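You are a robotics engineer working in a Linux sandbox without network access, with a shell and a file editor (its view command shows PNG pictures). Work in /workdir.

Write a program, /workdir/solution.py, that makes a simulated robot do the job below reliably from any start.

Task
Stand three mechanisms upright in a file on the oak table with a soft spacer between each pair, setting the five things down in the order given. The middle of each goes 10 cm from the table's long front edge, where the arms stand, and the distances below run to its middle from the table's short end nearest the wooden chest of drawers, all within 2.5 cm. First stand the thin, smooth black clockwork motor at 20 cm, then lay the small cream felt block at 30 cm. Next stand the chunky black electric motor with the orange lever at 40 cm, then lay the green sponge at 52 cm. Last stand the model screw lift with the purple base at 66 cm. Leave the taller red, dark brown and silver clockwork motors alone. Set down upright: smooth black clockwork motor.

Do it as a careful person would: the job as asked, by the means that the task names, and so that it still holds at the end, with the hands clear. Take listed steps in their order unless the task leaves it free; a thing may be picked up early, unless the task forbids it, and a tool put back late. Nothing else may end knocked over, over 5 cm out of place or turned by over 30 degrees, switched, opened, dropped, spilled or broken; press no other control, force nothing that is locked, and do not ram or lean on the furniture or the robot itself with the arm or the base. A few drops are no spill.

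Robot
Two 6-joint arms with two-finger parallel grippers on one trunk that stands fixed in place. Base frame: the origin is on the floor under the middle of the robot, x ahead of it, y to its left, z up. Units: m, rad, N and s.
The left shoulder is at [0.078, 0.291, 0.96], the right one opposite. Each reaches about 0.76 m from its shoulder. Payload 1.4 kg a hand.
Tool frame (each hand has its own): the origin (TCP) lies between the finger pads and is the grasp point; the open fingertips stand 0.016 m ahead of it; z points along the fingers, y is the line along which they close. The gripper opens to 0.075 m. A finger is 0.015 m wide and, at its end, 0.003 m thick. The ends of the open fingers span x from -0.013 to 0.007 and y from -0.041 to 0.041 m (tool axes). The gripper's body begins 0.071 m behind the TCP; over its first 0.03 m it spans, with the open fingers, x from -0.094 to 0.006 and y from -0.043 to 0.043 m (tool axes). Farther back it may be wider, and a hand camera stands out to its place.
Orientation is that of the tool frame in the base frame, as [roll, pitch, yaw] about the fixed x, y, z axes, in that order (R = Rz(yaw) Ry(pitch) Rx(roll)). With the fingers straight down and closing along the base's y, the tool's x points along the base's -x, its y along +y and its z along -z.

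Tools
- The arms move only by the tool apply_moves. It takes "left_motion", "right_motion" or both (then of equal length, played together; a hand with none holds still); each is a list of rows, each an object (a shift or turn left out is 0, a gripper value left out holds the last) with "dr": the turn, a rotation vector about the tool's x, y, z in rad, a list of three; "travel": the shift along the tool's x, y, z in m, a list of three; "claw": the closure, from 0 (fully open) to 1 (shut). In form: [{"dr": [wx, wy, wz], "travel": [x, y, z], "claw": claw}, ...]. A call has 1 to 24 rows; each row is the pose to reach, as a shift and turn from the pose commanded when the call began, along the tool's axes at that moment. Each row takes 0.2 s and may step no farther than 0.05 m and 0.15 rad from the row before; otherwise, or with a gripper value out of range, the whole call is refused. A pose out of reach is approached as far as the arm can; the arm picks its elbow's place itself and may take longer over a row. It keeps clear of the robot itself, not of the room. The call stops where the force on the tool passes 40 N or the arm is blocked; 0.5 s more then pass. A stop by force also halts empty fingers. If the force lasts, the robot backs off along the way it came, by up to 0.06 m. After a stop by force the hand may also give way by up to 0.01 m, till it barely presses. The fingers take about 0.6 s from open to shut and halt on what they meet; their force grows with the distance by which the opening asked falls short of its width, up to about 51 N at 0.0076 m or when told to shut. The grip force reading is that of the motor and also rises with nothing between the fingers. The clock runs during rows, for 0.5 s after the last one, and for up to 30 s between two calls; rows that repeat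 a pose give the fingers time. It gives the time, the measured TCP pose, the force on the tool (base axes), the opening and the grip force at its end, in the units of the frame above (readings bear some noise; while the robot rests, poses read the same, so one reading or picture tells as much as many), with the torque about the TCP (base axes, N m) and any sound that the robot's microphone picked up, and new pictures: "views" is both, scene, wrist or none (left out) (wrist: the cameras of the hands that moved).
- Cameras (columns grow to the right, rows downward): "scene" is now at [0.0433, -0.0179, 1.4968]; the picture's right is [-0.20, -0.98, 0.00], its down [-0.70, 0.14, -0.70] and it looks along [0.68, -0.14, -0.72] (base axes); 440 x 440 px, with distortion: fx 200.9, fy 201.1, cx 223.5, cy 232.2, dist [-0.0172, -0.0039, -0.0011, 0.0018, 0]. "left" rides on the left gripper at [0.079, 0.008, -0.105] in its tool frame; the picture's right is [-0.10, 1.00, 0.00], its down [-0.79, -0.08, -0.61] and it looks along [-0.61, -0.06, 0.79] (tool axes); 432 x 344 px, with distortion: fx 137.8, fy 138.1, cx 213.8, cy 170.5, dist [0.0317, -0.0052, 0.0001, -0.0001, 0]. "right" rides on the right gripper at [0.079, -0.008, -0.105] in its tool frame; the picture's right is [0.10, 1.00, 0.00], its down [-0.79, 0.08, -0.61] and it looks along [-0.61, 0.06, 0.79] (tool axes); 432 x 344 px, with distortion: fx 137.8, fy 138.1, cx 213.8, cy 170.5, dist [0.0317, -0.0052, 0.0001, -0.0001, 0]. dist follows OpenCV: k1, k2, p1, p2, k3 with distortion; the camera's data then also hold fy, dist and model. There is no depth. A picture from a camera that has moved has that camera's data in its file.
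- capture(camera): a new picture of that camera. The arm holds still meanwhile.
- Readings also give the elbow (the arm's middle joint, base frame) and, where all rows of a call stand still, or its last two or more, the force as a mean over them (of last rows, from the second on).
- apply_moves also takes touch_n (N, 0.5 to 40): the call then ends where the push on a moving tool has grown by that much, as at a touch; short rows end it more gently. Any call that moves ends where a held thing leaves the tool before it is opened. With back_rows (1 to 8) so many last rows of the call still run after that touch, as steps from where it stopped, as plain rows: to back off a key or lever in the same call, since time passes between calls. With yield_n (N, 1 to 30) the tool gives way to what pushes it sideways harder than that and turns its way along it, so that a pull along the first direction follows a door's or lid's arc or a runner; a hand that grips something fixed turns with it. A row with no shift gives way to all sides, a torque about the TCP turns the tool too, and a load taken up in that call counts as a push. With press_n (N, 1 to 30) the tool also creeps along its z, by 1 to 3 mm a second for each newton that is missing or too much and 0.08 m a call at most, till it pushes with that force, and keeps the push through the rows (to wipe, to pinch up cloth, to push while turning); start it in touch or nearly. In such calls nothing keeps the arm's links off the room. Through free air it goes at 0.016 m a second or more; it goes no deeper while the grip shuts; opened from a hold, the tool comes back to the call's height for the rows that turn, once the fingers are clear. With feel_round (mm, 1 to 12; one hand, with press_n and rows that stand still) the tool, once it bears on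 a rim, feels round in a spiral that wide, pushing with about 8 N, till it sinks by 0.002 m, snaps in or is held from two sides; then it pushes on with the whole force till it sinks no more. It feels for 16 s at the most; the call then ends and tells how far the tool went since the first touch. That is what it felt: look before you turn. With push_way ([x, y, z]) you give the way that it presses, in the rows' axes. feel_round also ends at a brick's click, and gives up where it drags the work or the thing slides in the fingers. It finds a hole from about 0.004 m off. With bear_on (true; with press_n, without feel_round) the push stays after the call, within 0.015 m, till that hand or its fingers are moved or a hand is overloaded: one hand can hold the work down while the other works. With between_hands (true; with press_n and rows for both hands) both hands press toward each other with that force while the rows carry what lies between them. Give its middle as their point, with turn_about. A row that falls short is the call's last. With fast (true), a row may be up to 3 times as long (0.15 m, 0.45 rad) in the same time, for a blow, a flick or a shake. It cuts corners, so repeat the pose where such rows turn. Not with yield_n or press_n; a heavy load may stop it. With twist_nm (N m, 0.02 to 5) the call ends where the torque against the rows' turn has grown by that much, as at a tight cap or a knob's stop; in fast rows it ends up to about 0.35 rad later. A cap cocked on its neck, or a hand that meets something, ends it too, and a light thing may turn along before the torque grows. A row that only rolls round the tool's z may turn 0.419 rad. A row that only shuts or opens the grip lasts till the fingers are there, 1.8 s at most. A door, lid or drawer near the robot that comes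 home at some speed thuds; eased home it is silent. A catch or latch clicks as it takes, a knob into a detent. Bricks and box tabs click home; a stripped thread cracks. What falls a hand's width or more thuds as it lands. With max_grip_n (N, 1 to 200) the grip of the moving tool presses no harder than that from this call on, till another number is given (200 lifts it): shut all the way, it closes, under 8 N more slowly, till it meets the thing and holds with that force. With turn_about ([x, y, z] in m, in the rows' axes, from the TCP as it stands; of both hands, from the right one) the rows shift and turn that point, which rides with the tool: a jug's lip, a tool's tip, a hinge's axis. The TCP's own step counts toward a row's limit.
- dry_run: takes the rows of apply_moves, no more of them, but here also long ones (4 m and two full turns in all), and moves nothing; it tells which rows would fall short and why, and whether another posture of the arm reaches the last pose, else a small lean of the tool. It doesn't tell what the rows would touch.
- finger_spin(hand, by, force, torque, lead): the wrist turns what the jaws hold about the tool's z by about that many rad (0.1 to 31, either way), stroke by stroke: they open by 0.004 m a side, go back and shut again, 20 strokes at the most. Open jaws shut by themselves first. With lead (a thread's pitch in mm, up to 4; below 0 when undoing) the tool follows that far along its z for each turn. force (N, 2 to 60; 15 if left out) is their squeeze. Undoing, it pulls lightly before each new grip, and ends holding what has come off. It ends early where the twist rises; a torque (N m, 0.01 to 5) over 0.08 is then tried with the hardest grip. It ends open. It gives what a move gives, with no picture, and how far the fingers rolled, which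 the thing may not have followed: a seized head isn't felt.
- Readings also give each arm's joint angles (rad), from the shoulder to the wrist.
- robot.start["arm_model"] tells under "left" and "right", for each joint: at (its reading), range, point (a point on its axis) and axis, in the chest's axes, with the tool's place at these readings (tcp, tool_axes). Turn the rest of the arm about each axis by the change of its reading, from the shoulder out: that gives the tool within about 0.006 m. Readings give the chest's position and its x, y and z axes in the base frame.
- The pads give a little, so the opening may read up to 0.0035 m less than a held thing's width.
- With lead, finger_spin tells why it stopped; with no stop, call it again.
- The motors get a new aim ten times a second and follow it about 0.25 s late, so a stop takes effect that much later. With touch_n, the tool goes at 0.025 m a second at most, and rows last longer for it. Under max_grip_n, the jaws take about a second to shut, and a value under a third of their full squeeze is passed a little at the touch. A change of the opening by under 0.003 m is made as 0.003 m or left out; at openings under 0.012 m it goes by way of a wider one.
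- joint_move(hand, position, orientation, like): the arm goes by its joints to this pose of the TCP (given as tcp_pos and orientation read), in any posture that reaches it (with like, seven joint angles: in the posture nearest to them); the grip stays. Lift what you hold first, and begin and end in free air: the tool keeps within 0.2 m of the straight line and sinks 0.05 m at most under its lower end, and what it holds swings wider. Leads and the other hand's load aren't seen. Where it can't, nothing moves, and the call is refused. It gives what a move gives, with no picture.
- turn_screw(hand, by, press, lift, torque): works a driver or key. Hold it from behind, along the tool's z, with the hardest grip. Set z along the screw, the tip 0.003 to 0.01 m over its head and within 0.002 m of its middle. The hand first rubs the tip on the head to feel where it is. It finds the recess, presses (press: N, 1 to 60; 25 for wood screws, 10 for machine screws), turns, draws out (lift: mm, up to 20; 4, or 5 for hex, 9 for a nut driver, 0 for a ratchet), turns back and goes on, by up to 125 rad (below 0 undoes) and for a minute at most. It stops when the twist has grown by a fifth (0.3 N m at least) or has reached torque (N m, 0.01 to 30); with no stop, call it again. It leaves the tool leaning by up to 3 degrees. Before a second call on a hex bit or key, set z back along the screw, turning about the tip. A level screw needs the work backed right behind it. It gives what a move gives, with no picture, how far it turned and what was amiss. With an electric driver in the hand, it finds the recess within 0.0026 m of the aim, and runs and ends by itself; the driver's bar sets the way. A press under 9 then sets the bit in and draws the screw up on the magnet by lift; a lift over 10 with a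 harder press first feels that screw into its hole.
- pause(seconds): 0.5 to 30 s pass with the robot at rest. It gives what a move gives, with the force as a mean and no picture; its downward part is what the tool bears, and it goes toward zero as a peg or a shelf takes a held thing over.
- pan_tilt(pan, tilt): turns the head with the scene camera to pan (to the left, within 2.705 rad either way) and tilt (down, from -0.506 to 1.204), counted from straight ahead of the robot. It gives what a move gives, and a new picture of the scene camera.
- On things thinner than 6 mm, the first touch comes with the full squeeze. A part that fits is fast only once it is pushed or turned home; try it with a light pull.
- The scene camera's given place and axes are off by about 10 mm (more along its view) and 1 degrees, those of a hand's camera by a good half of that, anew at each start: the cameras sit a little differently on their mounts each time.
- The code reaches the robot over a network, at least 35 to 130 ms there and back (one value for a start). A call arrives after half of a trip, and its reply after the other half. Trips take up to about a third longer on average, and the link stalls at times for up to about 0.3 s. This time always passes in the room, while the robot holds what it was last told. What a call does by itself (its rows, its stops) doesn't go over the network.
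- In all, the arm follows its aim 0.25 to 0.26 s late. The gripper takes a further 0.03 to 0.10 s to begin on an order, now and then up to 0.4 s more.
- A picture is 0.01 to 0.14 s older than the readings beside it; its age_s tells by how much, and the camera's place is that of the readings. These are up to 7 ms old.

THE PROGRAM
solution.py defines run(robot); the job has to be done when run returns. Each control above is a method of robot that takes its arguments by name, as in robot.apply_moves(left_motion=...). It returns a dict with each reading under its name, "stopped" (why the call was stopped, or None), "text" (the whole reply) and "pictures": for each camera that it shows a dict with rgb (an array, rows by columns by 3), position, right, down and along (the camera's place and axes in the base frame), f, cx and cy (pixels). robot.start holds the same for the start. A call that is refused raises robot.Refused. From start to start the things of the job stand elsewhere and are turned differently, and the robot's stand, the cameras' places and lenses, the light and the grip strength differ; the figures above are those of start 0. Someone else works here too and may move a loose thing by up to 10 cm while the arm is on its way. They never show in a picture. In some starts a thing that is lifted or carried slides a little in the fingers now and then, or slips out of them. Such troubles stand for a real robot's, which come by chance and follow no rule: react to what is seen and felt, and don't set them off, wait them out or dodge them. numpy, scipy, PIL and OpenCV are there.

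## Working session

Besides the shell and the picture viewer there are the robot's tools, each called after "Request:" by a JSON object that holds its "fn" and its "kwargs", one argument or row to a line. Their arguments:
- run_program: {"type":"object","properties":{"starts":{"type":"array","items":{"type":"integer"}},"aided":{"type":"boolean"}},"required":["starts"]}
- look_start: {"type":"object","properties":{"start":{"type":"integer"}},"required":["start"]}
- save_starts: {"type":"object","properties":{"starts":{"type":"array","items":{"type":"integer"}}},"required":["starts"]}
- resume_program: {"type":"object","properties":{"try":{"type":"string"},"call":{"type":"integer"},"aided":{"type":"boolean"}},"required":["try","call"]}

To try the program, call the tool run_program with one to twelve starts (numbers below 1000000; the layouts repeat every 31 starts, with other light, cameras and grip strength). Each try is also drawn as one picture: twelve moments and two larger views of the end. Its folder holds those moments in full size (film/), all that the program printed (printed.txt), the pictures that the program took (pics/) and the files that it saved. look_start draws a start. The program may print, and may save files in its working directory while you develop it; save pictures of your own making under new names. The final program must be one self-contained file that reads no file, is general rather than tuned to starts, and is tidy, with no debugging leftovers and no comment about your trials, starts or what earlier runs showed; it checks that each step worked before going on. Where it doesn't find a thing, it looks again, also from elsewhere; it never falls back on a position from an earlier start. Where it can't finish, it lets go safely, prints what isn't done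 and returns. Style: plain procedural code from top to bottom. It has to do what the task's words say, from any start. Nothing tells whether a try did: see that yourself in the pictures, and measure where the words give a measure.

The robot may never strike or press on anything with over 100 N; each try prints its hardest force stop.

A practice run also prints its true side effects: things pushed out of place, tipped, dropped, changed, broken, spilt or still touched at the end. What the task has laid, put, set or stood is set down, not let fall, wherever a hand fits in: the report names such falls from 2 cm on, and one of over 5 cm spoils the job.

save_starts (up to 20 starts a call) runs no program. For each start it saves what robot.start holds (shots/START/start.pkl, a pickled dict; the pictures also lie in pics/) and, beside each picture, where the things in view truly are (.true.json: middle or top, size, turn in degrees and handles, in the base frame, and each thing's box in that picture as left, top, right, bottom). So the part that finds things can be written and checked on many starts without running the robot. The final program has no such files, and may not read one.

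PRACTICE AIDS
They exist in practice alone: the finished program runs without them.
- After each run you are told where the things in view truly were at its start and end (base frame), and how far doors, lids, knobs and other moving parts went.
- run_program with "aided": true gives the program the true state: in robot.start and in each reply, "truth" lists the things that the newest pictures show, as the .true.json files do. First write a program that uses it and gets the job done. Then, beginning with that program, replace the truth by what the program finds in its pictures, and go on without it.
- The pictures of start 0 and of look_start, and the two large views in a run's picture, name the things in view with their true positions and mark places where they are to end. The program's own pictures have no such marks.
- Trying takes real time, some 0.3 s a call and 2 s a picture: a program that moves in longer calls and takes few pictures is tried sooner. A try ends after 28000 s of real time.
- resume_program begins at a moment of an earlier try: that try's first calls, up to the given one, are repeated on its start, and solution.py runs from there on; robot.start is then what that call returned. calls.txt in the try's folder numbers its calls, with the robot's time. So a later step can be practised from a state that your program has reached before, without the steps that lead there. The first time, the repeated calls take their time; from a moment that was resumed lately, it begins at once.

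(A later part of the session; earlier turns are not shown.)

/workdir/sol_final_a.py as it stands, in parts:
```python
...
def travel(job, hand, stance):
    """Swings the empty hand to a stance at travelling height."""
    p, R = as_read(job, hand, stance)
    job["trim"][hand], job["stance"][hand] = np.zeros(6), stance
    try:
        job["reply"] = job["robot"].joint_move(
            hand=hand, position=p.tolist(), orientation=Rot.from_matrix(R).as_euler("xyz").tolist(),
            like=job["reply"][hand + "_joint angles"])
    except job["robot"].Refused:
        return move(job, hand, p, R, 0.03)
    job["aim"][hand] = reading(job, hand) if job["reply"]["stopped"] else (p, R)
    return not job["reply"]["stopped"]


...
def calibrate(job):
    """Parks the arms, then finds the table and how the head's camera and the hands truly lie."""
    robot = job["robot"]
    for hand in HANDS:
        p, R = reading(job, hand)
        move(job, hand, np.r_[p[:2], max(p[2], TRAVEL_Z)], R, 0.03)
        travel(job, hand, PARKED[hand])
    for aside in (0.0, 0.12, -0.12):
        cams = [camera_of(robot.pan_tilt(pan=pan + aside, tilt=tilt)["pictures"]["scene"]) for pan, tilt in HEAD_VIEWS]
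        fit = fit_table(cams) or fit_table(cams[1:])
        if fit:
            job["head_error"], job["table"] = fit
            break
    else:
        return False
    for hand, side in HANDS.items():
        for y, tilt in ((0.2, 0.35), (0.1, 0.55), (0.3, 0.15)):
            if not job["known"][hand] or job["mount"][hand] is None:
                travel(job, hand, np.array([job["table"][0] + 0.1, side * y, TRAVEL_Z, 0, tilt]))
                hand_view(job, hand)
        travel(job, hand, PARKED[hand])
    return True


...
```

View /workdir/v/s2010.png

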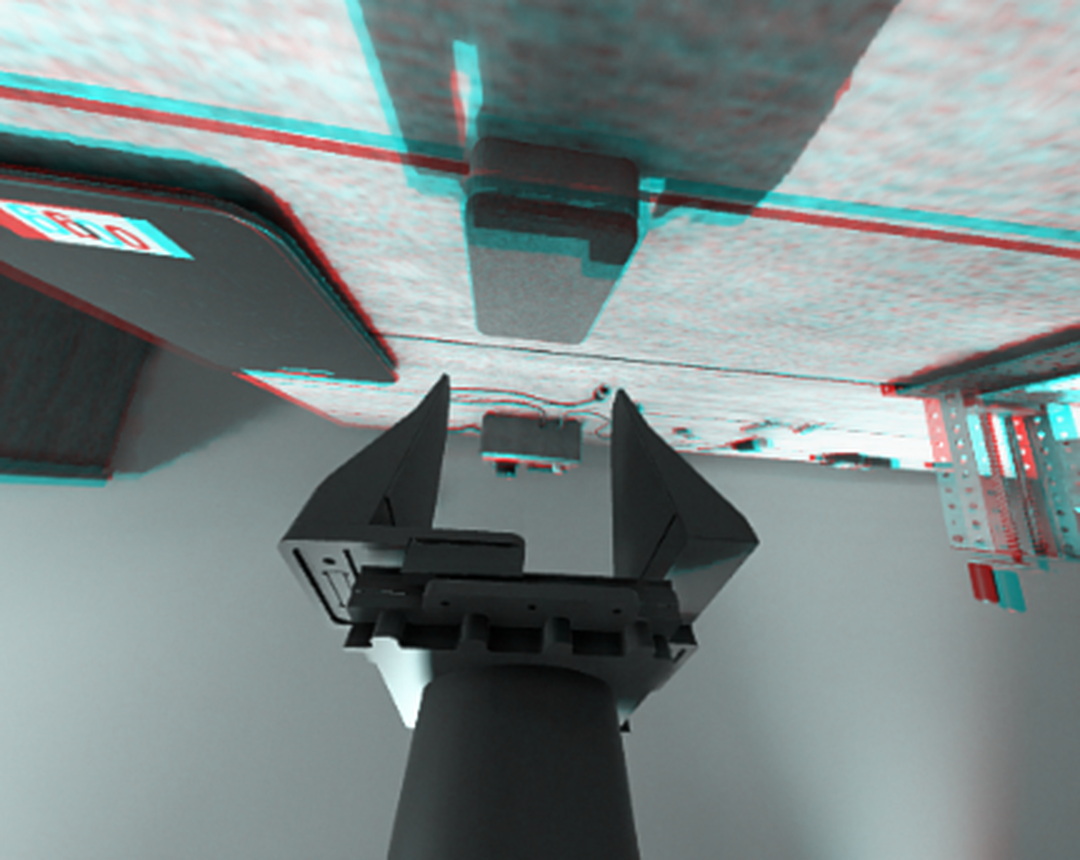

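Request:
{"fn": "run_program", "kwargs": {
  "starts": [3112,3113,3114,3115,3116,3129,3130,3131,3132,3133,3134,3135]
}}

```text
start 3112: the program ran to its end; ended at 281 s after 180 calls; force stops 0; side effects: none; picture: runs/028_start3112/film.png
truly, at the start (base frame, m): smooth black clockwork motor middle [0.499, -0.124, 0.798], turned 0.0 degrees; table front top [0.46, 0.6, 0.76], turned -90.0 degrees; hard felt polishing block middle [0.577, 0.024, 0.771], turned -16.0 degrees; electric motor middle [0.55, 0.102, 0.792], turned 0.0 degrees; sponge middle [0.614, -0.102, 0.776]; model screw lift middle [0.547, 0.249, 0.831], turned -90.0 degrees; electric motor shaft middle [0.522, 0.089, 0.792], turned to 0.0 degrees (shut 0.0, open 360.0); lift screw crank middle [0.584, 0.235, 0.878], turned to -0.0 degrees (shut 0.0, open 2160.0); lift platform middle [0.56, 0.249, 0.781], slid to -0.0 (shut 0.0, open 0.049); smooth black clockwork motor drive shaft middle [0.518, -0.125, 0.83], turned to 0.0 degrees (shut 0.0, open 360.0)
truly, at the end (base frame, m): smooth black clockwork motor middle [0.437, -0.199, 0.798], turned -1.0 degrees; table front top [0.46, 0.6, 0.76], turned -90.0 degrees; hard felt polishing block middle [0.431, -0.102, 0.771], turned -90.0 degrees; electric motor middle [0.427, 0.002, 0.792], turned -1.0 degrees; sponge middle [0.435, 0.118, 0.776]; model screw lift middle [0.431, 0.258, 0.831], turned -91.0 degrees
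truly, parts that move: electric motor shaft turns from 0 (shut) to 360 (open) degrees: 0 at the start, 0 to 0 on the way, -0 at the end; lift screw crank turns from 0 (shut) to 2160 (open) degrees: -0 at the start, -0 to -0 on the way, -0 at the end; lift platform slides from 0 (shut) to 49 (open) mm: -0 at the start, -0 to -0 on the way, -0 at the end; smooth black clockwork motor drive shaft turns from 0 (shut) to 360 (open) degrees: 0 at the start, 0 to 0 on the way, 0 at the end; kitchen scale tare button slides from 0 (shut) to 2 (open) mm: -0 at the start, -0 to -0 on the way, -0 at the end; electric motor reversing lever turns from 0 (shut) to 28 (open) degrees: 0 at the start, 0 to 0 on the way, 0 at the end; speed knob turns from 0 (shut) to 270 (open) degrees: 0 at the start, 0 to 0 on the way, 0 at the end; nickel motor brake lever turns from 0 (shut) to 20 (open) degrees: -0 at the start, -0 to -0 on the way, -0 at the end
All five things are in their places.

start 3113: the program ran to its end; ended at 289 s after 181 calls; force stops 0; side effects: none; picture: runs/028_start3113/film.png
truly, at the start (base frame, m): smooth black clockwork motor middle [0.487, -0.207, 0.798], turned 0.0 degrees; table front top [0.41, 0.6, 0.76], turned -90.0 degrees; hard felt polishing block middle [0.416, 0.012, 0.771], turned 25.0 degrees; electric motor middle [0.481, 0.115, 0.792], turned 0.0 degrees; sponge middle [0.659, -0.154, 0.776]; model screw lift middle [0.633, 0.295, 0.831], turned -90.0 degrees; electric motor shaft middle [0.453, 0.102, 0.792], turned to 0.0 degrees (shut 0.0, open 360.0); lift screw crank middle [0.67, 0.281, 0.878], turned to -0.0 degrees (shut 0.0, open 2160.0); smooth black clockwork motor drive shaft middle [0.506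, -0.208, 0.83], turned to 0.0 degrees (shut 0.0, open 360.0); lift platform middle [0.646, 0.295, 0.781], slid to -0.0 (shut 0.0, open 0.049)
truly, at the end (base frame, m): smooth black clockwork motor middle [0.372, -0.2, 0.798], turned 0.0 degrees; table front top [0.41, 0.6, 0.76], turned -90.0 degrees; hard felt polishing block middle [0.381, -0.1, 0.771], turned -1.0 degrees; electric motor middle [0.381, 0.007, 0.792], turned 1.0 degrees; sponge middle [0.388, 0.11, 0.776]; model screw lift middle [0.381, 0.258, 0.831], turned -87.0 degrees; lift screw crank middle [0.419, 0.247, 0.878], turned to -0.0 degrees (shut 0.0, open 2160.0)
truly, parts that move: electric motor shaft turns from 0 (shut) to 360 (open) degrees: 0 at the start, 0 to 0 on the way, 0 at the end; lift screw crank turns from 0 (shut) to 2160 (open) degrees: -0 at the start, -0 to 0.1 on the way, -0 at the end; smooth black clockwork motor drive shaft turns from 0 (shut) to 360 (open) degrees: 0 at the start, 0 to 0 on the way, -0 at the end; lift platform slides from 0 (shut) to 49 (open) mm: -0 at the start, -0 to -0 on the way, -0 at the end; kitchen scale tare button slides from 0 (shut) to 2 (open) mm: -0 at the start, -0 to -0 on the way, -0 at the end; electric motor reversing lever turns from 0 (shut) to 28 (open) degrees: 0 at the start, 0 to 0 on the way, 0 at the end; outer terminal nut turns from 0 (shut) to 360 (open) degrees: -0 at the start, -0 to -0 on the way, -0 at the end; speed knob turns from 0 (shut) to 270 (open) degrees: 0 at the start, 0 to 0 on the way, 0 at the end
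All five things are in their places.

start 3114: the program ran to its end; ended at 301 s after 187 calls; force stops 0; side effects: none; picture: runs/028_start3114/film.png
truly, at the start (base frame, m): smooth black clockwork motor middle [0.505, -0.098, 0.798], turned 0.0 degrees; table front top [0.46, 0.65, 0.76], turned -90.0 degrees; hard felt polishing block middle [0.573, 0.093, 0.771], turned -174.0 degrees; electric motor middle [0.539, 0.185, 0.792], turned 0.0 degrees; sponge middle [0.675, 0.008, 0.776]; model screw lift middle [0.717, 0.323, 0.831], turned -90.0 degrees; electric motor shaft middle [0.511, 0.172, 0.792], turned to 0.0 degrees (shut 0.0, open 360.0); smooth black clockwork motor drive shaft middle [0.524, -0.098, 0.83], turned to 0.0 degrees (shut 0.0, open 360.0)
truly, at the end (base frame, m): smooth black clockwork motor middle [0.431, -0.149, 0.798], turned 0.0 degrees; table front top [0.46, 0.65, 0.76], turned -90.0 degrees; hard felt polishing block middle [0.433, -0.054, 0.771], turned -179.0 degrees; electric motor middle [0.422, 0.048, 0.792], turned 0.0 degrees; sponge middle [0.436, 0.165, 0.776]; model screw lift middle [0.432, 0.306, 0.831], turned -88.0 degrees; lift screw crank middle [0.47, 0.293, 0.878], turned to 0.1 degrees (shut 0.0, open 2160.0)
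truly, parts that move: electric motor shaft turns from 0 (shut) to 360 (open) degrees: 0 at the start, 0 to 0 on the way, 0 at the end; smooth black clockwork motor drive shaft turns from 0 (shut) to 360 (open) degrees: 0 at the start, 0 to 0 on the way, -0 at the end; lift screw crank turns from 0 (shut) to 2160 (open) degrees: -0 at the start, -0 to 0.2 on the way, 0.1 at the end; lift platform slides from 0 (shut) to 49 (open) mm: -0 at the start, -0 to -0 on the way, 0 at the end; kitchen scale tare button slides from 0 (shut) to 2 (open) mm: -0 at the start, -0 to -0 on the way, -0 at the end; electric motor reversing lever turns from 0 (shut) to 28 (open) degrees: 0 at the start, 0 to 0 on the way, 0 at the end; speed knob turns from 0 (shut) to 270 (open) degrees: 0 at the start, 0 to 0 on the way, 0 at the end
All five things are in their places.

start 3115: the program ran to its end; ended at 341 s after 224 calls; force stops 0; side effects: none; picture: runs/028_start3115/film.png
truly, at the start (base frame, m): smooth black clockwork motor middle [0.502, -0.163, 0.798], turned 0.0 degrees; table front top [0.46, 0.6, 0.76], turned -90.0 degrees; hard felt polishing block middle [0.562, -0.084, 0.771], turned -174.0 degrees; electric motor middle [0.474, 0.126, 0.792], turned 0.0 degrees; sponge middle [0.685, -0.112, 0.776]; model screw lift middle [0.619, 0.26, 0.831], turned -90.0 degrees; lift screw crank middle [0.656, 0.246, 0.878], turned to -0.0 degrees (shut 0.0, open 2160.0); smooth black clockwork motor drive shaft middle [0.521, -0.164, 0.83], turned to 0.0 degrees (shut 0.0, open 360.0); lift platform middle [0.632, 0.26, 0.781], slid to -0.0 (shut 0.0, open 0.049)
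truly, at the end (base frame, m): smooth black clockwork motor middle [0.426, -0.198, 0.798], turned 0.0 degrees; table front top [0.46, 0.6, 0.76], turned -90.0 degrees; hard felt polishing block middle [0.434, -0.103, 0.771], turned 180.0 degrees; electric motor middle [0.429, 0.007, 0.792], turned -1.0 degrees; sponge middle [0.432, 0.118, 0.776]; model screw lift middle [0.429, 0.26, 0.831], turned -91.0 degrees
truly, parts that move: lift screw crank turns from 0 (shut) to 2160 (open) degrees: -0 at the start, -0 to -0 on the way, 0 at the end; smooth black clockwork motor drive shaft turns from 0 (shut) to 360 (open) degrees: 0 at the start, 0 to 0 on the way, -0 at the end; lift platform slides from 0 (shut) to 49 (open) mm: -0 at the start, -0 to -0 on the way, 0 at the end; electric motor shaft turns from 0 (shut) to 360 (open) degrees: 0 at the start, 0 to 0 on the way, -0 at the end; kitchen scale tare button slides from 0 (shut) to 2 (open) mm: -0 at the start, -0 to -0 on the way, -0 at the end; electric motor reversing lever turns from 0 (shut) to 28 (open) degrees: 0 at the start, 0 to 0 on the way, 0 at the end; outer terminal nut turns from 0 (shut) to 360 (open) degrees: -0 at the start, -0 to -0 on the way, -0 at the end; smooth black motor brake lever turns from 0 (shut) to -22 (open) degrees: 0 at the start, 0 to 0 on the way, 0 at the end
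All five things are in their places.

start 3116: the program ran to its end; ended at 299 s after 195 calls; force stops 0; side effects: none; picture: runs/028_start3116/film.png
truly, at the start (base frame, m): smooth black clockwork motor middle [0.508, -0.19, 0.798], turned 0.0 degrees; table front top [0.46, 0.6, 0.76], turned -90.0 degrees; hard felt polishing block middle [0.544, -0.085, 0.771], turned 89.0 degrees; electric motor middle [0.544, 0.13, 0.792], turned 0.0 degrees; sponge middle [0.634, -0.07, 0.776]; model screw lift middle [0.681, 0.295, 0.831], turned -90.0 degrees; electric motor shaft middle [0.516, 0.117, 0.792], turned to 0.0 degrees (shut 0.0, open 360.0); smooth black clockwork motor drive shaft middle [0.527, -0.191, 0.83], turned to 0.0 degrees (shut 0.0, open 360.0); lift screw crank middle [0.718, 0.281, 0.878], turned to -0.0 degrees (shut 0.0, open 2160.0)
truly, at the end (base frame, m): smooth black clockwork motor middle [0.428, -0.201, 0.798], turned 0.0 degrees; table front top [0.46, 0.6, 0.76], turned -90.0 degrees; hard felt polishing block middle [0.434, -0.101, 0.771], turned 91.0 degrees; electric motor middle [0.43, 0.012, 0.792], turned 0.0 degrees; sponge middle [0.441, 0.115, 0.776]; model screw lift middle [0.432, 0.259, 0.831], turned -88.0 degrees
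truly, parts that move: electric motor shaft turns from 0 (shut) to 360 (open) degrees: 0 at the start, 0 to 0 on the way, -0 at the end; smooth black clockwork motor drive shaft turns from 0 (shut) to 360 (open) degrees: 0 at the start, 0 to 0 on the way, -0 at the end; lift screw crank turns from 0 (shut) to 2160 (open) degrees: -0 at the start, -0 to -0 on the way, -0 at the end; lift platform slides from 0 (shut) to 49 (open) mm: -0 at the start, -0 to -0 on the way, -0 at the end; kitchen scale tare button slides from 0 (shut) to 2 (open) mm: -0 at the start, -0 to -0 on the way, -0 at the end; electric motor reversing lever turns from 0 (shut) to 28 (open) degrees: 0 at the start, 0 to 0 on the way, 0 at the end; smooth black motor brake lever turns from 0 (shut) to -22 (open) degrees: 0 at the start, 0 to 0 on the way, 0 at the end; smooth black motor reversing lever turns from 0 (shut) to -20 (open) degrees: 0 at the start, 0 to 0 on the way, 0 at the end
All five things are in their places.

start 3129: the program ran to its end; ended at 286 s after 178 calls; force stops 0; side effects: none; picture: runs/028_start3129/film.png
truly, at the start (base frame, m): smooth black clockwork motor middle [0.488, -0.22, 0.798], turned 0.0 degrees; table front top [0.41, 0.55, 0.76], turned -90.0 degrees; hard felt polishing block middle [0.457, -0.005, 0.771], turned 178.0 degrees; electric motor middle [0.505, 0.168, 0.792], turned 0.0 degrees; sponge middle [0.593, -0.124, 0.776]; model screw lift middle [0.548, 0.342, 0.831], turned -90.0 degrees; smooth black clockwork motor drive shaft middle [0.507, -0.221, 0.83], turned to 0.0 degrees (shut 0.0, open 360.0); lift platform middle [0.561, 0.342, 0.781], slid to -0.0 (shut 0.0, open 0.049)
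truly, at the end (base frame, m): smooth black clockwork motor middle [0.378, -0.248, 0.798], turned 1.0 degrees; table front top [0.41, 0.55, 0.76], turned -90.0 degrees; hard felt polishing block middle [0.382, -0.151, 0.771], turned -179.0 degrees; electric motor middle [0.381, -0.044, 0.792], turned 0.0 degrees; sponge middle [0.387, 0.063, 0.776]; model screw lift middle [0.383, 0.21, 0.831], turned -89.0 degrees
truly, parts that move: smooth black clockwork motor drive shaft turns from 0 (shut) to 360 (open) degrees: 0 at the start, 0 to 0 on the way, 0 at the end; lift platform slides from 0 (shut) to 49 (open) mm: -0 at the start, -0 to -0 on the way, -0 at the end; lift screw crank turns from 0 (shut) to 2160 (open) degrees: -0 at the start, -0 to -0 on the way, -0 at the end; electric motor shaft turns from 0 (shut) to 360 (open) degrees: 0 at the start, 0 to 0 on the way, 0 at the end; kitchen scale tare button slides from 0 (shut) to 2 (open) mm: -0 at the start, -0 to -0 on the way, -0 at the end; electric motor reversing lever turns from 0 (shut) to 28 (open) degrees: 0 at the start, 0 to 0 on the way, 0 at the end; speed knob turns from 0 (shut) to 270 (open) degrees: 0 at the start, 0 to 0 on the way, 0 at the end; nickel motor reversing lever turns from 0 (shut) to 24 (open) degrees: -0 at the start, -0 to -0 on the way, -0 at the end
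All five things are in their places.

start 3130: the program ran to its end; ended at 303 s after 186 calls; force stops 0; side effects: none; picture: runs/028_start3130/film.png
truly, at the start (base frame, m): smooth black clockwork motor middle [0.5, -0.15, 0.798], turned 0.0 degrees; table front top [0.46, 0.65, 0.76], turned -90.0 degrees; hard felt polishing block middle [0.578, 0.028, 0.771], turned 15.0 degrees; electric motor middle [0.539, 0.126, 0.792], turned 0.0 degrees; sponge middle [0.537, -0.055, 0.776]; model screw lift middle [0.566, 0.284, 0.831], turned -90.0 degrees; lift screw crank middle [0.603, 0.27, 0.878], turned to -0.0 degrees (shut 0.0, open 2160.0); lift platform middle [0.579, 0.284, 0.781], slid to -0.0 (shut 0.0, open 0.049); smooth black clockwork motor drive shaft middle [0.519, -0.15, 0.83], turned to 0.0 degrees (shut 0.0, open 360.0)
truly, at the end (base frame, m): smooth black clockwork motor middle [0.427, -0.15, 0.798], turned 0.0 degrees; table front top [0.46, 0.65, 0.76], turned -90.0 degrees; hard felt polishing block middle [0.431, -0.044, 0.771], turned -1.0 degrees; electric motor middle [0.428, 0.054, 0.792], turned 0.0 degrees; sponge middle [0.431, 0.167, 0.776]; model screw lift middle [0.432, 0.307, 0.831], turned -89.0 degrees; lift screw crank middle [0.469, 0.294, 0.878], turned to -0.0 degrees (shut 0.0, open 2160.0)
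truly, parts that move: lift screw crank turns from 0 (shut) to 2160 (open) degrees: -0 at the start, -0 to 0.1 on the way, -0 at the end; lift platform slides from 0 (shut) to 49 (open) mm: -0 at the start, -0 to -0 on the way, -0 at the end; smooth black clockwork motor drive shaft turns from 0 (shut) to 360 (open) degrees: 0 at the start, 0 to 0 on the way, 0 at the end; kitchen scale tare button slides from 0 (shut) to 2 (open) mm: -0 at the start, -0 to -0 on the way, -0 at the end; electric motor shaft turns from 0 (shut) to 360 (open) degrees: 0 at the start, 0 to 0 on the way, -0 at the end; electric motor reversing lever turns from 0 (shut) to 28 (open) degrees: 0 at the start, 0 to 0 on the way, 0 at the end; speed knob turns from 0 (shut) to 270 (open) degrees: 0 at the start, 0 to 0 on the way, 0 at the end; smooth black motor brake lever turns from 0 (shut) to -22 (open) degrees: 0 at the start, 0 to 0 on the way, 0 at the end
All five things are in their places.

start 3131: the program ran to its end; ended at 304 s after 190 calls; force stops 0; side effects: none; picture: runs/028_start3131/film.png
truly, at the start (base frame, m): smooth black clockwork motor middle [0.473, -0.196, 0.798], turned 0.0 degrees; table front top [0.46, 0.55, 0.76], turned -90.0 degrees; hard felt polishing block middle [0.466, -0.028, 0.771], turned 80.0 degrees; electric motor middle [0.547, 0.086, 0.792], turned 0.0 degrees; sponge middle [0.686, -0.168, 0.776]; model screw lift middle [0.681, 0.187, 0.831], turned -90.0 degrees; smooth black clockwork motor drive shaft middle [0.492, -0.197, 0.83], turned to 0.0 degrees (shut 0.0, open 360.0); lift screw crank middle [0.718, 0.173, 0.878], turned to -0.0 degrees (shut 0.0, open 2160.0)
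truly, at the end (base frame, m): smooth black clockwork motor middle [0.43, -0.25, 0.798], turned 0.0 degrees; table front top [0.46, 0.55, 0.76], turned -90.0 degrees; hard felt polishing block middle [0.431, -0.147, 0.771], turned 90.0 degrees; electric motor middle [0.427, -0.044, 0.792], turned -1.0 degrees; sponge middle [0.438, 0.065, 0.776]; model screw lift middle [0.431, 0.211, 0.831], turned -88.0 degrees
truly, parts that move: smooth black clockwork motor drive shaft turns from 0 (shut) to 360 (open) degrees: 0 at the start, 0 to 0 on the way, 0 at the end; lift screw crank turns from 0 (shut) to 2160 (open) degrees: -0 at the start, -0 to -0 on the way, 0 at the end; lift platform slides from 0 (shut) to 49 (open) mm: -0 at the start, -0 to -0 on the way, 0 at the end; kitchen scale tare button slides from 0 (shut) to 2 (open) mm: -0 at the start, -0 to -0 on the way, -0 at the end; electric motor shaft turns from 0 (shut) to 360 (open) degrees: 0 at the start, 0 to 0 on the way, 0 at the end; electric motor reversing lever turns from 0 (shut) to 28 (open) degrees: 0 at the start, 0 to 0 on the way, 0 at the end; smooth black motor brake lever turns from 0 (shut) to -22 (open) degrees: 0 at the start, 0 to 0 on the way, 0 at the end; speed knob turns from 0 (shut) to 270 (open) degrees: 0 at the start, 0 to 0 on the way, 0 at the end
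All five things are in their places.

start 3132: the program ran to its end; ended at 308 s after 188 calls; force stops 0; side effects: none; picture: runs/028_start3132/film.png
truly, at the start (base frame, m): smooth black clockwork motor middle [0.504, -0.111, 0.798], turned 0.0 degrees; table front top [0.41, 0.65, 0.76], turned -90.0 degrees; hard felt polishing block middle [0.491, 0.027, 0.771], turned 12.0 degrees; electric motor middle [0.479, 0.107, 0.792], turned 0.0 degrees; sponge middle [0.635, -0.064, 0.776]; model screw lift middle [0.611, 0.39, 0.831], turned -90.0 degrees; electric motor shaft middle [0.451, 0.094, 0.792], turned to 0.0 degrees (shut 0.0, open 360.0); lift screw crank middle [0.648, 0.376, 0.878], turned to -0.0 degrees (shut 0.0, open 2160.0); lift platform middle [0.624, 0.39, 0.781], slid to -0.0 (shut 0.0, open 0.049); smooth black clockwork motor drive shaft middle [0.523, -0.111, 0.83], turned to 0.0 degrees (shut 0.0, open 360.0)
truly, at the end (base frame, m): smooth black clockwork motor middle [0.375, -0.152, 0.798], turned -1.0 degrees; table front top [0.41, 0.65, 0.76], turned -90.0 degrees; hard felt polishing block middle [0.384, -0.05, 0.771], turned 0.0 degrees; electric motor middle [0.378, 0.052, 0.792], turned -1.0 degrees; sponge middle [0.385, 0.17, 0.776]; model screw lift middle [0.381, 0.309, 0.831], turned -90.0 degrees; lift screw crank middle [0.418, 0.296, 0.878], turned to -0.0 degrees (shut 0.0, open 2160.0); lift platform middle [0.394, 0.309, 0.781], slid to -0.0 (shut 0.0, open 0.049)
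truly, parts that move: electric motor shaft turns from 0 (shut) to 360 (open) degrees: 0 at the start, 0 to 0 on the way, 0 at the end; lift screw crank turns from 0 (shut) to 2160 (open) degrees: -0 at the start, -0 to -0 on the way, -0 at the end; lift platform slides from 0 (shut) to 49 (open) mm: -0 at the start, -0 to -0 on the way, -0 at the end; smooth black clockwork motor drive shaft turns from 0 (shut) to 360 (open) degrees: 0 at the start, 0 to 0 on the way, 0 at the end; kitchen scale tare button slides from 0 (shut) to 2 (open) mm: -0 at the start, -0 to -0 on the way, -0 at the end; electric motor reversing lever turns from 0 (shut) to 28 (open) degrees: 0 at the start, 0 to 0 on the way, 0 at the end; speed knob turns from 0 (shut) to 270 (open) degrees: 0 at the start, 0 to 0 on the way, 0 at the end; nickel motor reversing lever turns from 0 (shut) to 24 (open) degrees: -0 at the start, -0 to -0 on the way, -0 at the end
All five things are in their places.

start 3133: the program ran to its end; ended at 281 s after 186 calls; force stops 0; side effects: none; picture: runs/028_start3133/film.png
truly, at the start (base frame, m): smooth black clockwork motor middle [0.416, -0.119, 0.798], turned 0.0 degrees; table front top [0.41, 0.6, 0.76], turned -90.0 degrees; hard felt polishing block middle [0.477, -0.03, 0.771], turned 3.0 degrees; electric motor middle [0.46, 0.078, 0.792], turned 0.0 degrees; sponge middle [0.642, -0.095, 0.776]; model screw lift middle [0.536, 0.256, 0.831], turned -90.0 degrees; smooth black clockwork motor drive shaft middle [0.435, -0.12, 0.83], turned to 0.0 degrees (shut 0.0, open 360.0); lift screw crank middle [0.573, 0.242, 0.878], turned to -0.0 degrees (shut 0.0, open 2160.0); lift platform middle [0.549, 0.256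, 0.781], slid to -0.0 (shut 0.0, open 0.049)
truly, at the end (base frame, m): smooth black clockwork motor middle [0.378, -0.194, 0.798], turned 0.0 degrees; table front top [0.41, 0.6, 0.76], turned -90.0 degrees; hard felt polishing block middle [0.383, -0.101, 0.771], turned 0.0 degrees; electric motor middle [0.378, 0.002, 0.792], turned 0.0 degrees; sponge middle [0.391, 0.112, 0.776]; model screw lift middle [0.382, 0.258, 0.831], turned -90.0 degrees; lift screw crank middle [0.419, 0.245, 0.878], turned to -0.0 degrees (shut 0.0, open 2160.0)
truly, parts that move: smooth black clockwork motor drive shaft turns from 0 (shut) to 360 (open) degrees: 0 at the start, 0 to 0 on the way, 0 at the end; lift screw crank turns from 0 (shut) to 2160 (open) degrees: -0 at the start, -0 to 0.1 on the way, -0 at the end; lift platform slides from 0 (shut) to 49 (open) mm: -0 at the start, -0 to -0 on the way, -0 at the end; kitchen scale tare button slides from 0 (shut) to 2 (open) mm: -0 at the start, -0 to -0 on the way, -0 at the end; electric motor shaft turns from 0 (shut) to 360 (open) degrees: 0 at the start, 0 to 0 on the way, -0 at the end; electric motor reversing lever turns from 0 (shut) to 28 (open) degrees: 0 at the start, 0 to 0 on the way, 0 at the end; smooth black motor reversing lever turns from 0 (shut) to -20 (open) degrees: 0 at the start, 0 to 0 on the way, 0 at the end; speed knob turns from 0 (shut) to 270 (open) degrees: 0 at the start, 0 to 0 on the way, 0 at the end
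All five things are in their places.

start 3134: the program ran to its end; ended at 295 s after 189 calls; force stops 0; side effects: none; picture: runs/028_start3134/film.png
truly, at the start (base frame, m): smooth black clockwork motor middle [0.518, -0.184, 0.798], turned 0.0 degrees; table front top [0.46, 0.6, 0.76], turned -90.0 degrees; hard felt polishing block middle [0.452, 0.009, 0.771], turned -89.0 degrees; electric motor middle [0.516, 0.184, 0.792], turned 0.0 degrees; sponge middle [0.563, -0.092, 0.776]; model screw lift middle [0.56, 0.357, 0.831], turned -90.0 degrees; electric motor shaft middle [0.488, 0.171, 0.792], turned to 0.0 degrees (shut 0.0, open 360.0); lift platform middle [0.573, 0.357, 0.781], slid to -0.0 (shut 0.0, open 0.049); smooth black clockwork motor drive shaft middle [0.537, -0.184, 0.83], turned to 0.0 degrees (shut 0.0, open 360.0)
truly, at the end (base frame, m): smooth black clockwork motor middle [0.429, -0.202, 0.798], turned -1.0 degrees; table front top [0.46, 0.6, 0.76], turned -90.0 degrees; hard felt polishing block middle [0.433, -0.098, 0.771], turned -88.0 degrees; electric motor middle [0.429, 0.003, 0.792], turned 0.0 degrees; sponge middle [0.436, 0.122, 0.776]; model screw lift middle [0.434, 0.262, 0.831], turned -90.0 degrees
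truly, parts that move: electric motor shaft turns from 0 (shut) to 360 (open) degrees: 0 at the start, 0 to 0 on the way, -0 at the end; lift platform slides from 0 (shut) to 49 (open) mm: -0 at the start, -0 to 0.1 on the way, -0 at the end; smooth black clockwork motor drive shaft turns from 0 (shut) to 360 (open) degrees: 0 at the start, 0 to 0 on the way, 0 at the end; lift screw crank turns from 0 (shut) to 2160 (open) degrees: -0 at the start, -0 to 4.7 on the way, -0 at the end; kitchen scale tare button slides from 0 (shut) to 2 (open) mm: -0 at the start, -0 to -0 on the way, -0 at the end; electric motor reversing lever turns from 0 (shut) to 28 (open) degrees: 0 at the start, 0 to 0 on the way, 0 at the end; outer terminal nut turns from 0 (shut) to 360 (open) degrees: -0 at the start, -0 to -0 on the way, 0 at the end; outer terminal nut neck slides from 0 (shut) to 1 (open) mm: 0 at the start, 0 to 0 on the way, 0 at the end
All five things are in their places.

start 3135: the program ran to its end; ended at 280 s after 185 calls; force stops 0; side effects: none; picture: runs/028_start3135/film.png
truly, at the start (base frame, m): smooth black clockwork motor middle [0.493, -0.161, 0.798], turned 0.0 degrees; table front top [0.46, 0.6, 0.76], turned -90.0 degrees; hard felt polishing block middle [0.459, 0.04, 0.771], turned -64.0 degrees; electric motor middle [0.519, 0.154, 0.792], turned 0.0 degrees; sponge middle [0.601, 0.043, 0.776]; model screw lift middle [0.617, 0.314, 0.831], turned -90.0 degrees; electric motor shaft middle [0.491, 0.141, 0.792], turned to 0.0 degrees (shut 0.0, open 360.0); smooth black clockwork motor drive shaft middle [0.512, -0.161, 0.83], turned to 0.0 degrees (shut 0.0, open 360.0); lift screw crank middle [0.654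, 0.3, 0.878], turned to -0.0 degrees (shut 0.0, open 2160.0); lift platform middle [0.63, 0.314, 0.781], slid to -0.0 (shut 0.0, open 0.049)
truly, at the end (base frame, m): smooth black clockwork motor middle [0.43, -0.201, 0.798], turned 0.0 degrees; table front top [0.46, 0.6, 0.76], turned -90.0 degrees; hard felt polishing block middle [0.433, -0.102, 0.771], turned -89.0 degrees; electric motor middle [0.433, 0.009, 0.792], turned 0.0 degrees; sponge middle [0.436, 0.121, 0.776]; model screw lift middle [0.429, 0.259, 0.831], turned -88.0 degrees
truly, parts that move: electric motor shaft turns from 0 (shut) to 360 (open) degrees: 0 at the start, 0 to 0 on the way, 0 at the end; smooth black clockwork motor drive shaft turns from 0 (shut) to 360 (open) degrees: 0 at the start, 0 to 0 on the way, 0 at the end; lift screw crank turns from 0 (shut) to 2160 (open) degrees: -0 at the start, -0 to -0 on the way, -0 at the end; lift platform slides from 0 (shut) to 49 (open) mm: -0 at the start, -0 to -0 on the way, -0 at the end; kitchen scale tare button slides from 0 (shut) to 2 (open) mm: -0 at the start, -0 to -0 on the way, -0 at the end; electric motor reversing lever turns from 0 (shut) to 28 (open) degrees: 0 at the start, 0 to 0 on the way, 0 at the end; inner terminal nut turns from 0 (shut) to 360 (open) degrees: 0 at the start, 0 to 0 on the way, 0 at the end; nickel motor reversing lever turns from 0 (shut) to 24 (open) degrees: -0 at the start, -0 to -0 on the way, -0 at the end
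All five things are in their places.
```

```bash
cd /workdir && for s in runs/028_*; do echo -n "$s: "; awk '{print $4}' $s/calls.txt | sed 's/apply_moves/a/;s/joint_move/J/;s/pan_tilt/P/' | uniq -c | awk '{printf "%s%s ",$2,($1>1?$1:"")}' | cut -d' ' -f11-; echo; done | grep -v '^$'; ls runs/028_start3115/pics | grep png | tr '\n' ' '; echo; ls runs/028_start3134/pics | grep png | tr '\n' ' '; python - <<'E'
import numpy as np
D={3112:((.46,.6),[(.437,-.199),(.431,-.102),(.427,.002),(.435,.118),(.431,.258)]),
3113:((.41,.6),[(.372,-.2),(.381,-.1),(.381,.007),(.388,.11),(.381,.258)]),
3114:((.46,.65),[(.431,-.149),(.433,-.054),(.422,.048),(.436,.165),(.432,.306)]),
3115:((.46,.6),[(.426,-.198),(.434,-.103),(.429,.007),(.432,.118),(.429,.26)]),
3116:((.46,.6),[(.428,-.201),(.434,-.101),(.43,.012),(.441,.115),(.432,.259)]),
3129:((.41,.55),[(.378,-.248),(.382,-.151),(.381,-.044),(.387,.063),(.383,.21)]),
3130:((.46,.65),[(.427,-.15),(.431,-.044),(.428,.054),(.431,.167),(.432,.307)]),
3131:((.46,.55),[(.43,-.25),(.431,-.147),(.427,-.044),(.438,.065),(.431,.211)]),
3132:((.41,.65),[(.375,-.152),(.384,-.05),(.378,.052),(.385,.17),(.381,.309)]),
3133:((.41,.6),[(.378,-.194),(.383,-.101),(.378,.002),(.391,.112),(.382,.258)]),
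3134:((.46,.6),[(.429,-.202),(.433,-.098),(.429,.003),(.436,.122),(.434,.262)]),
3135:((.46,.6),[(.43,-.201),(.433,-.102),(.433,.009),(.436,.121),(.429,.259)])}
print()
for s,((x,y),P) in D.items():
    G=np.array([(x-.03,y-1+d) for d in (.2,.3,.4,.52,.66)])
    print(s,np.round(1000*np.linalg.norm(np.array(P)-G,axis=1)).astype(int))
from PIL import Image
import glob
fs=sorted(glob.glob('runs/028_start3115/pics/*_scene.png'))[4:]
M=Image.new('RGB',(1440,4*260//4*3))
for i,f in enumerate(fs[:9]):
    M.paste(Image.open(f).convert('RGB').crop((110,160,350,290)).resize((480,260),Image.LANCZOS),(i%3*480,i//3*260))
M.save('v/s3115.png'); print([f[-13:] for f in fs])
E
```

```text
runs/028_start3112: P J a32 J P J a33 J P J a28 J P J a30 J P J a28 J P 
runs/028_start3113: P J a30 J P J a29 J P J a29 J P J a33 J P J a31 J P 
runs/028_start3114: P J a31 J P J a30 J P J a31 J P J a35 J P J a31 J P 
runs/028_start3115: P2 J a29 J P2 J a31 J P J a33 J P J a35 J P J a34 J P J a28 J P 
runs/028_start3116: P J a31 J P J a33 J P J a32 J P J a37 J P J a33 J P 
runs/028_start3129: P J a29 J P J a31 J P J a28 J P J a32 J P J a29 J P 
runs/028_start3130: P J a33 J P J a34 J P J a29 J P J a33 J P J a28 J P 
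runs/028_start3131: P J a32 J P J a35 J P J a31 J P J a34 J P J a29 J P 
runs/028_start3132: P J a31 J P J a30 J P J a33 J P J a37 J P J a28 J P 
runs/028_start3133: P J a31 J P J a30 J P J a29 J P J a36 J P J a31 J P 
runs/028_start3134: P J a29 J P J a30 J P J a28 J P J a33 J P J a6 J P J a31 J P 
runs/028_start3135: P J a31 J P J a27 J P J a29 J P J a36 J P J a33 J P 
000_left.png 000_right.png 000_scene.png 006_scene.png 007_scene.png 008_scene.png 010_left.png 014_right.png 016_scene.png 017_scene.png 024_right.png 028_right.png 057_scene.png 058_scene.png 066_right.png 071_right.png 100_scene.png 108_left.png 113_left.png 141_scene.png 148_right.png 150_right.png 176_right.png 184_scene.png 190_left.png 193_left.png 216_left.png 224_scene.png 228_left.png 231_left.png 258_scene.png 
000_left.png 000_right.png 000_scene.png 006_scene.png 007_scene.png 008_scene.png 010_left.png 014_right.png 016_scene.png 024_right.png 027_right.png 056_scene.png 064_right.png 066_right.png 097_scene.png 104_left.png 106_left.png 134_scene.png 141_right.png 143_right.png 167_right.png 175_scene.png 179_left.png 185_scene.png 189_left.png 192_left.png 222_scene.png 
3112 [7 2 4 5 2]
3113 [ 8  1  7 13  2]
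3114 [1 5 8 8 4]
3115 [4 5 7 3 1]
3116 [ 2  4 12 12  2]
3129 [ 3  2  6 10  3]
3130 [3 6 4 3 4]
3131 [0 3 7 9 1]
3132 [5 4 3 5 1]
3133 [ 6  3  3 14  3]
3134 [2 4 3 6 4]
3135 [1 4 9 6 1]
['016_scene.png', '017_scene.png', '057_scene.png', '058_scene.png', '100_scene.png', '141_scene.png', '184_scene.png', '224_scene.png', '258_scene.png']
```

View /workdir/v/s3115.png

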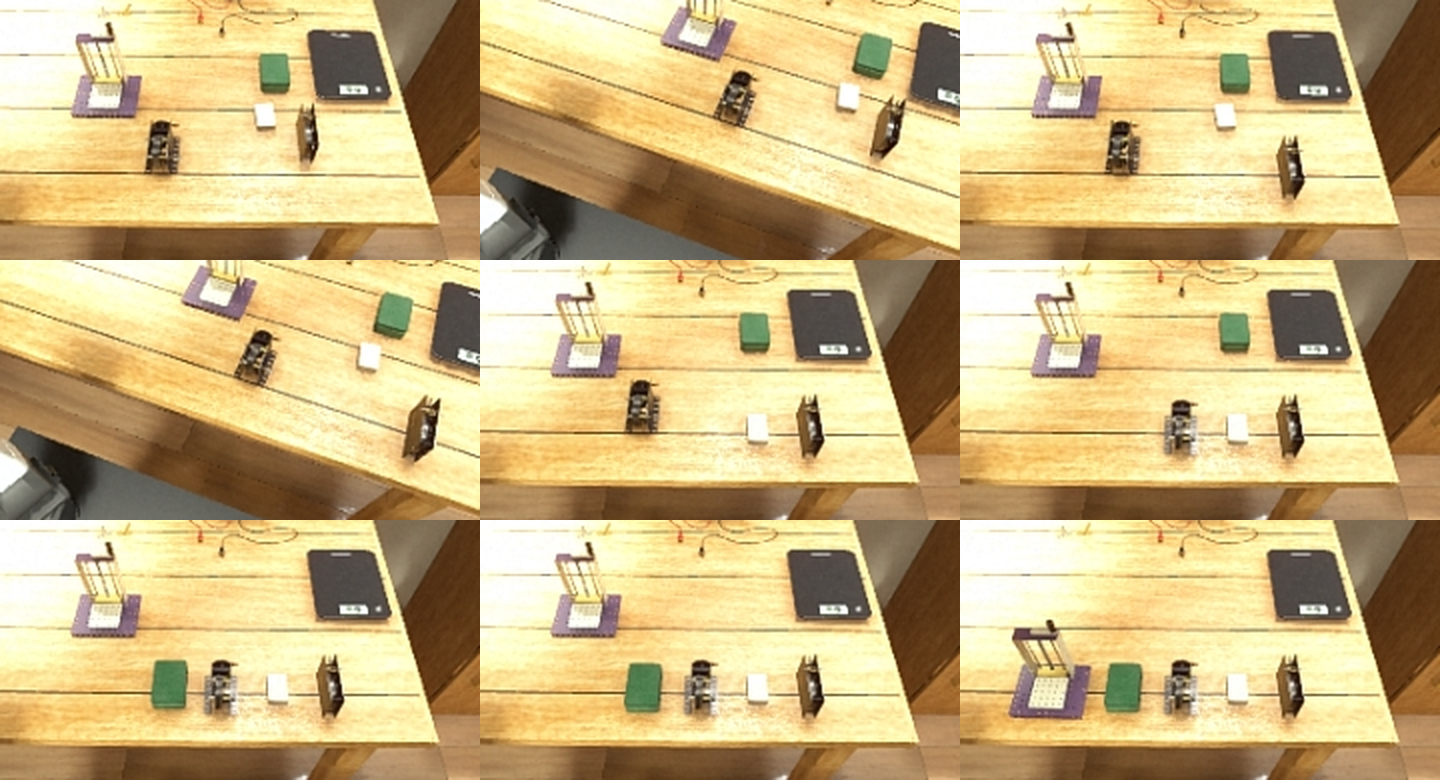

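```bash
cd /workdir && python - <<'E'
from PIL import Image
import numpy as np, glob
d='runs/028_start3134/pics/'
M=Image.new('RGB',(1440,260+382))
for i,f in enumerate(('175','185','222')):
    M.paste(Image.open(d+f+'_scene.png').convert('RGB').crop((80,160,320,290)).resize((480,260),Image.LANCZOS),(i*480,0))
for i,f in enumerate(('179','189','192')):
    M.paste(Image.open(d+f+'_left.png').convert('RGB').resize((480,382)),(i*480,260))
M.save('v/s3134.png')
ims=[]
for d in sorted(glob.glob('runs/028_*')):
    im=Image.open(sorted(glob.glob(d+'/film/*.png'))[-1]).convert('RGB'); w,h=im.size
    ims.append(im.crop((int(w*.2),int(h*.3),int(w*.85),int(h*.68))).resize((400,234),Image.LANCZOS))
M=Image.new('RGB',(1200,936))
for i,im in enumerate(ims): M.paste(im,(i%3*400,i//3*234))
M.save('v/final_ends2.png')
E
cmp solution.py sol_final_a.py && cmp solution.py runs/028_start3134/solution.py && echo "final file unchanged"
```

```text
final file unchanged
```

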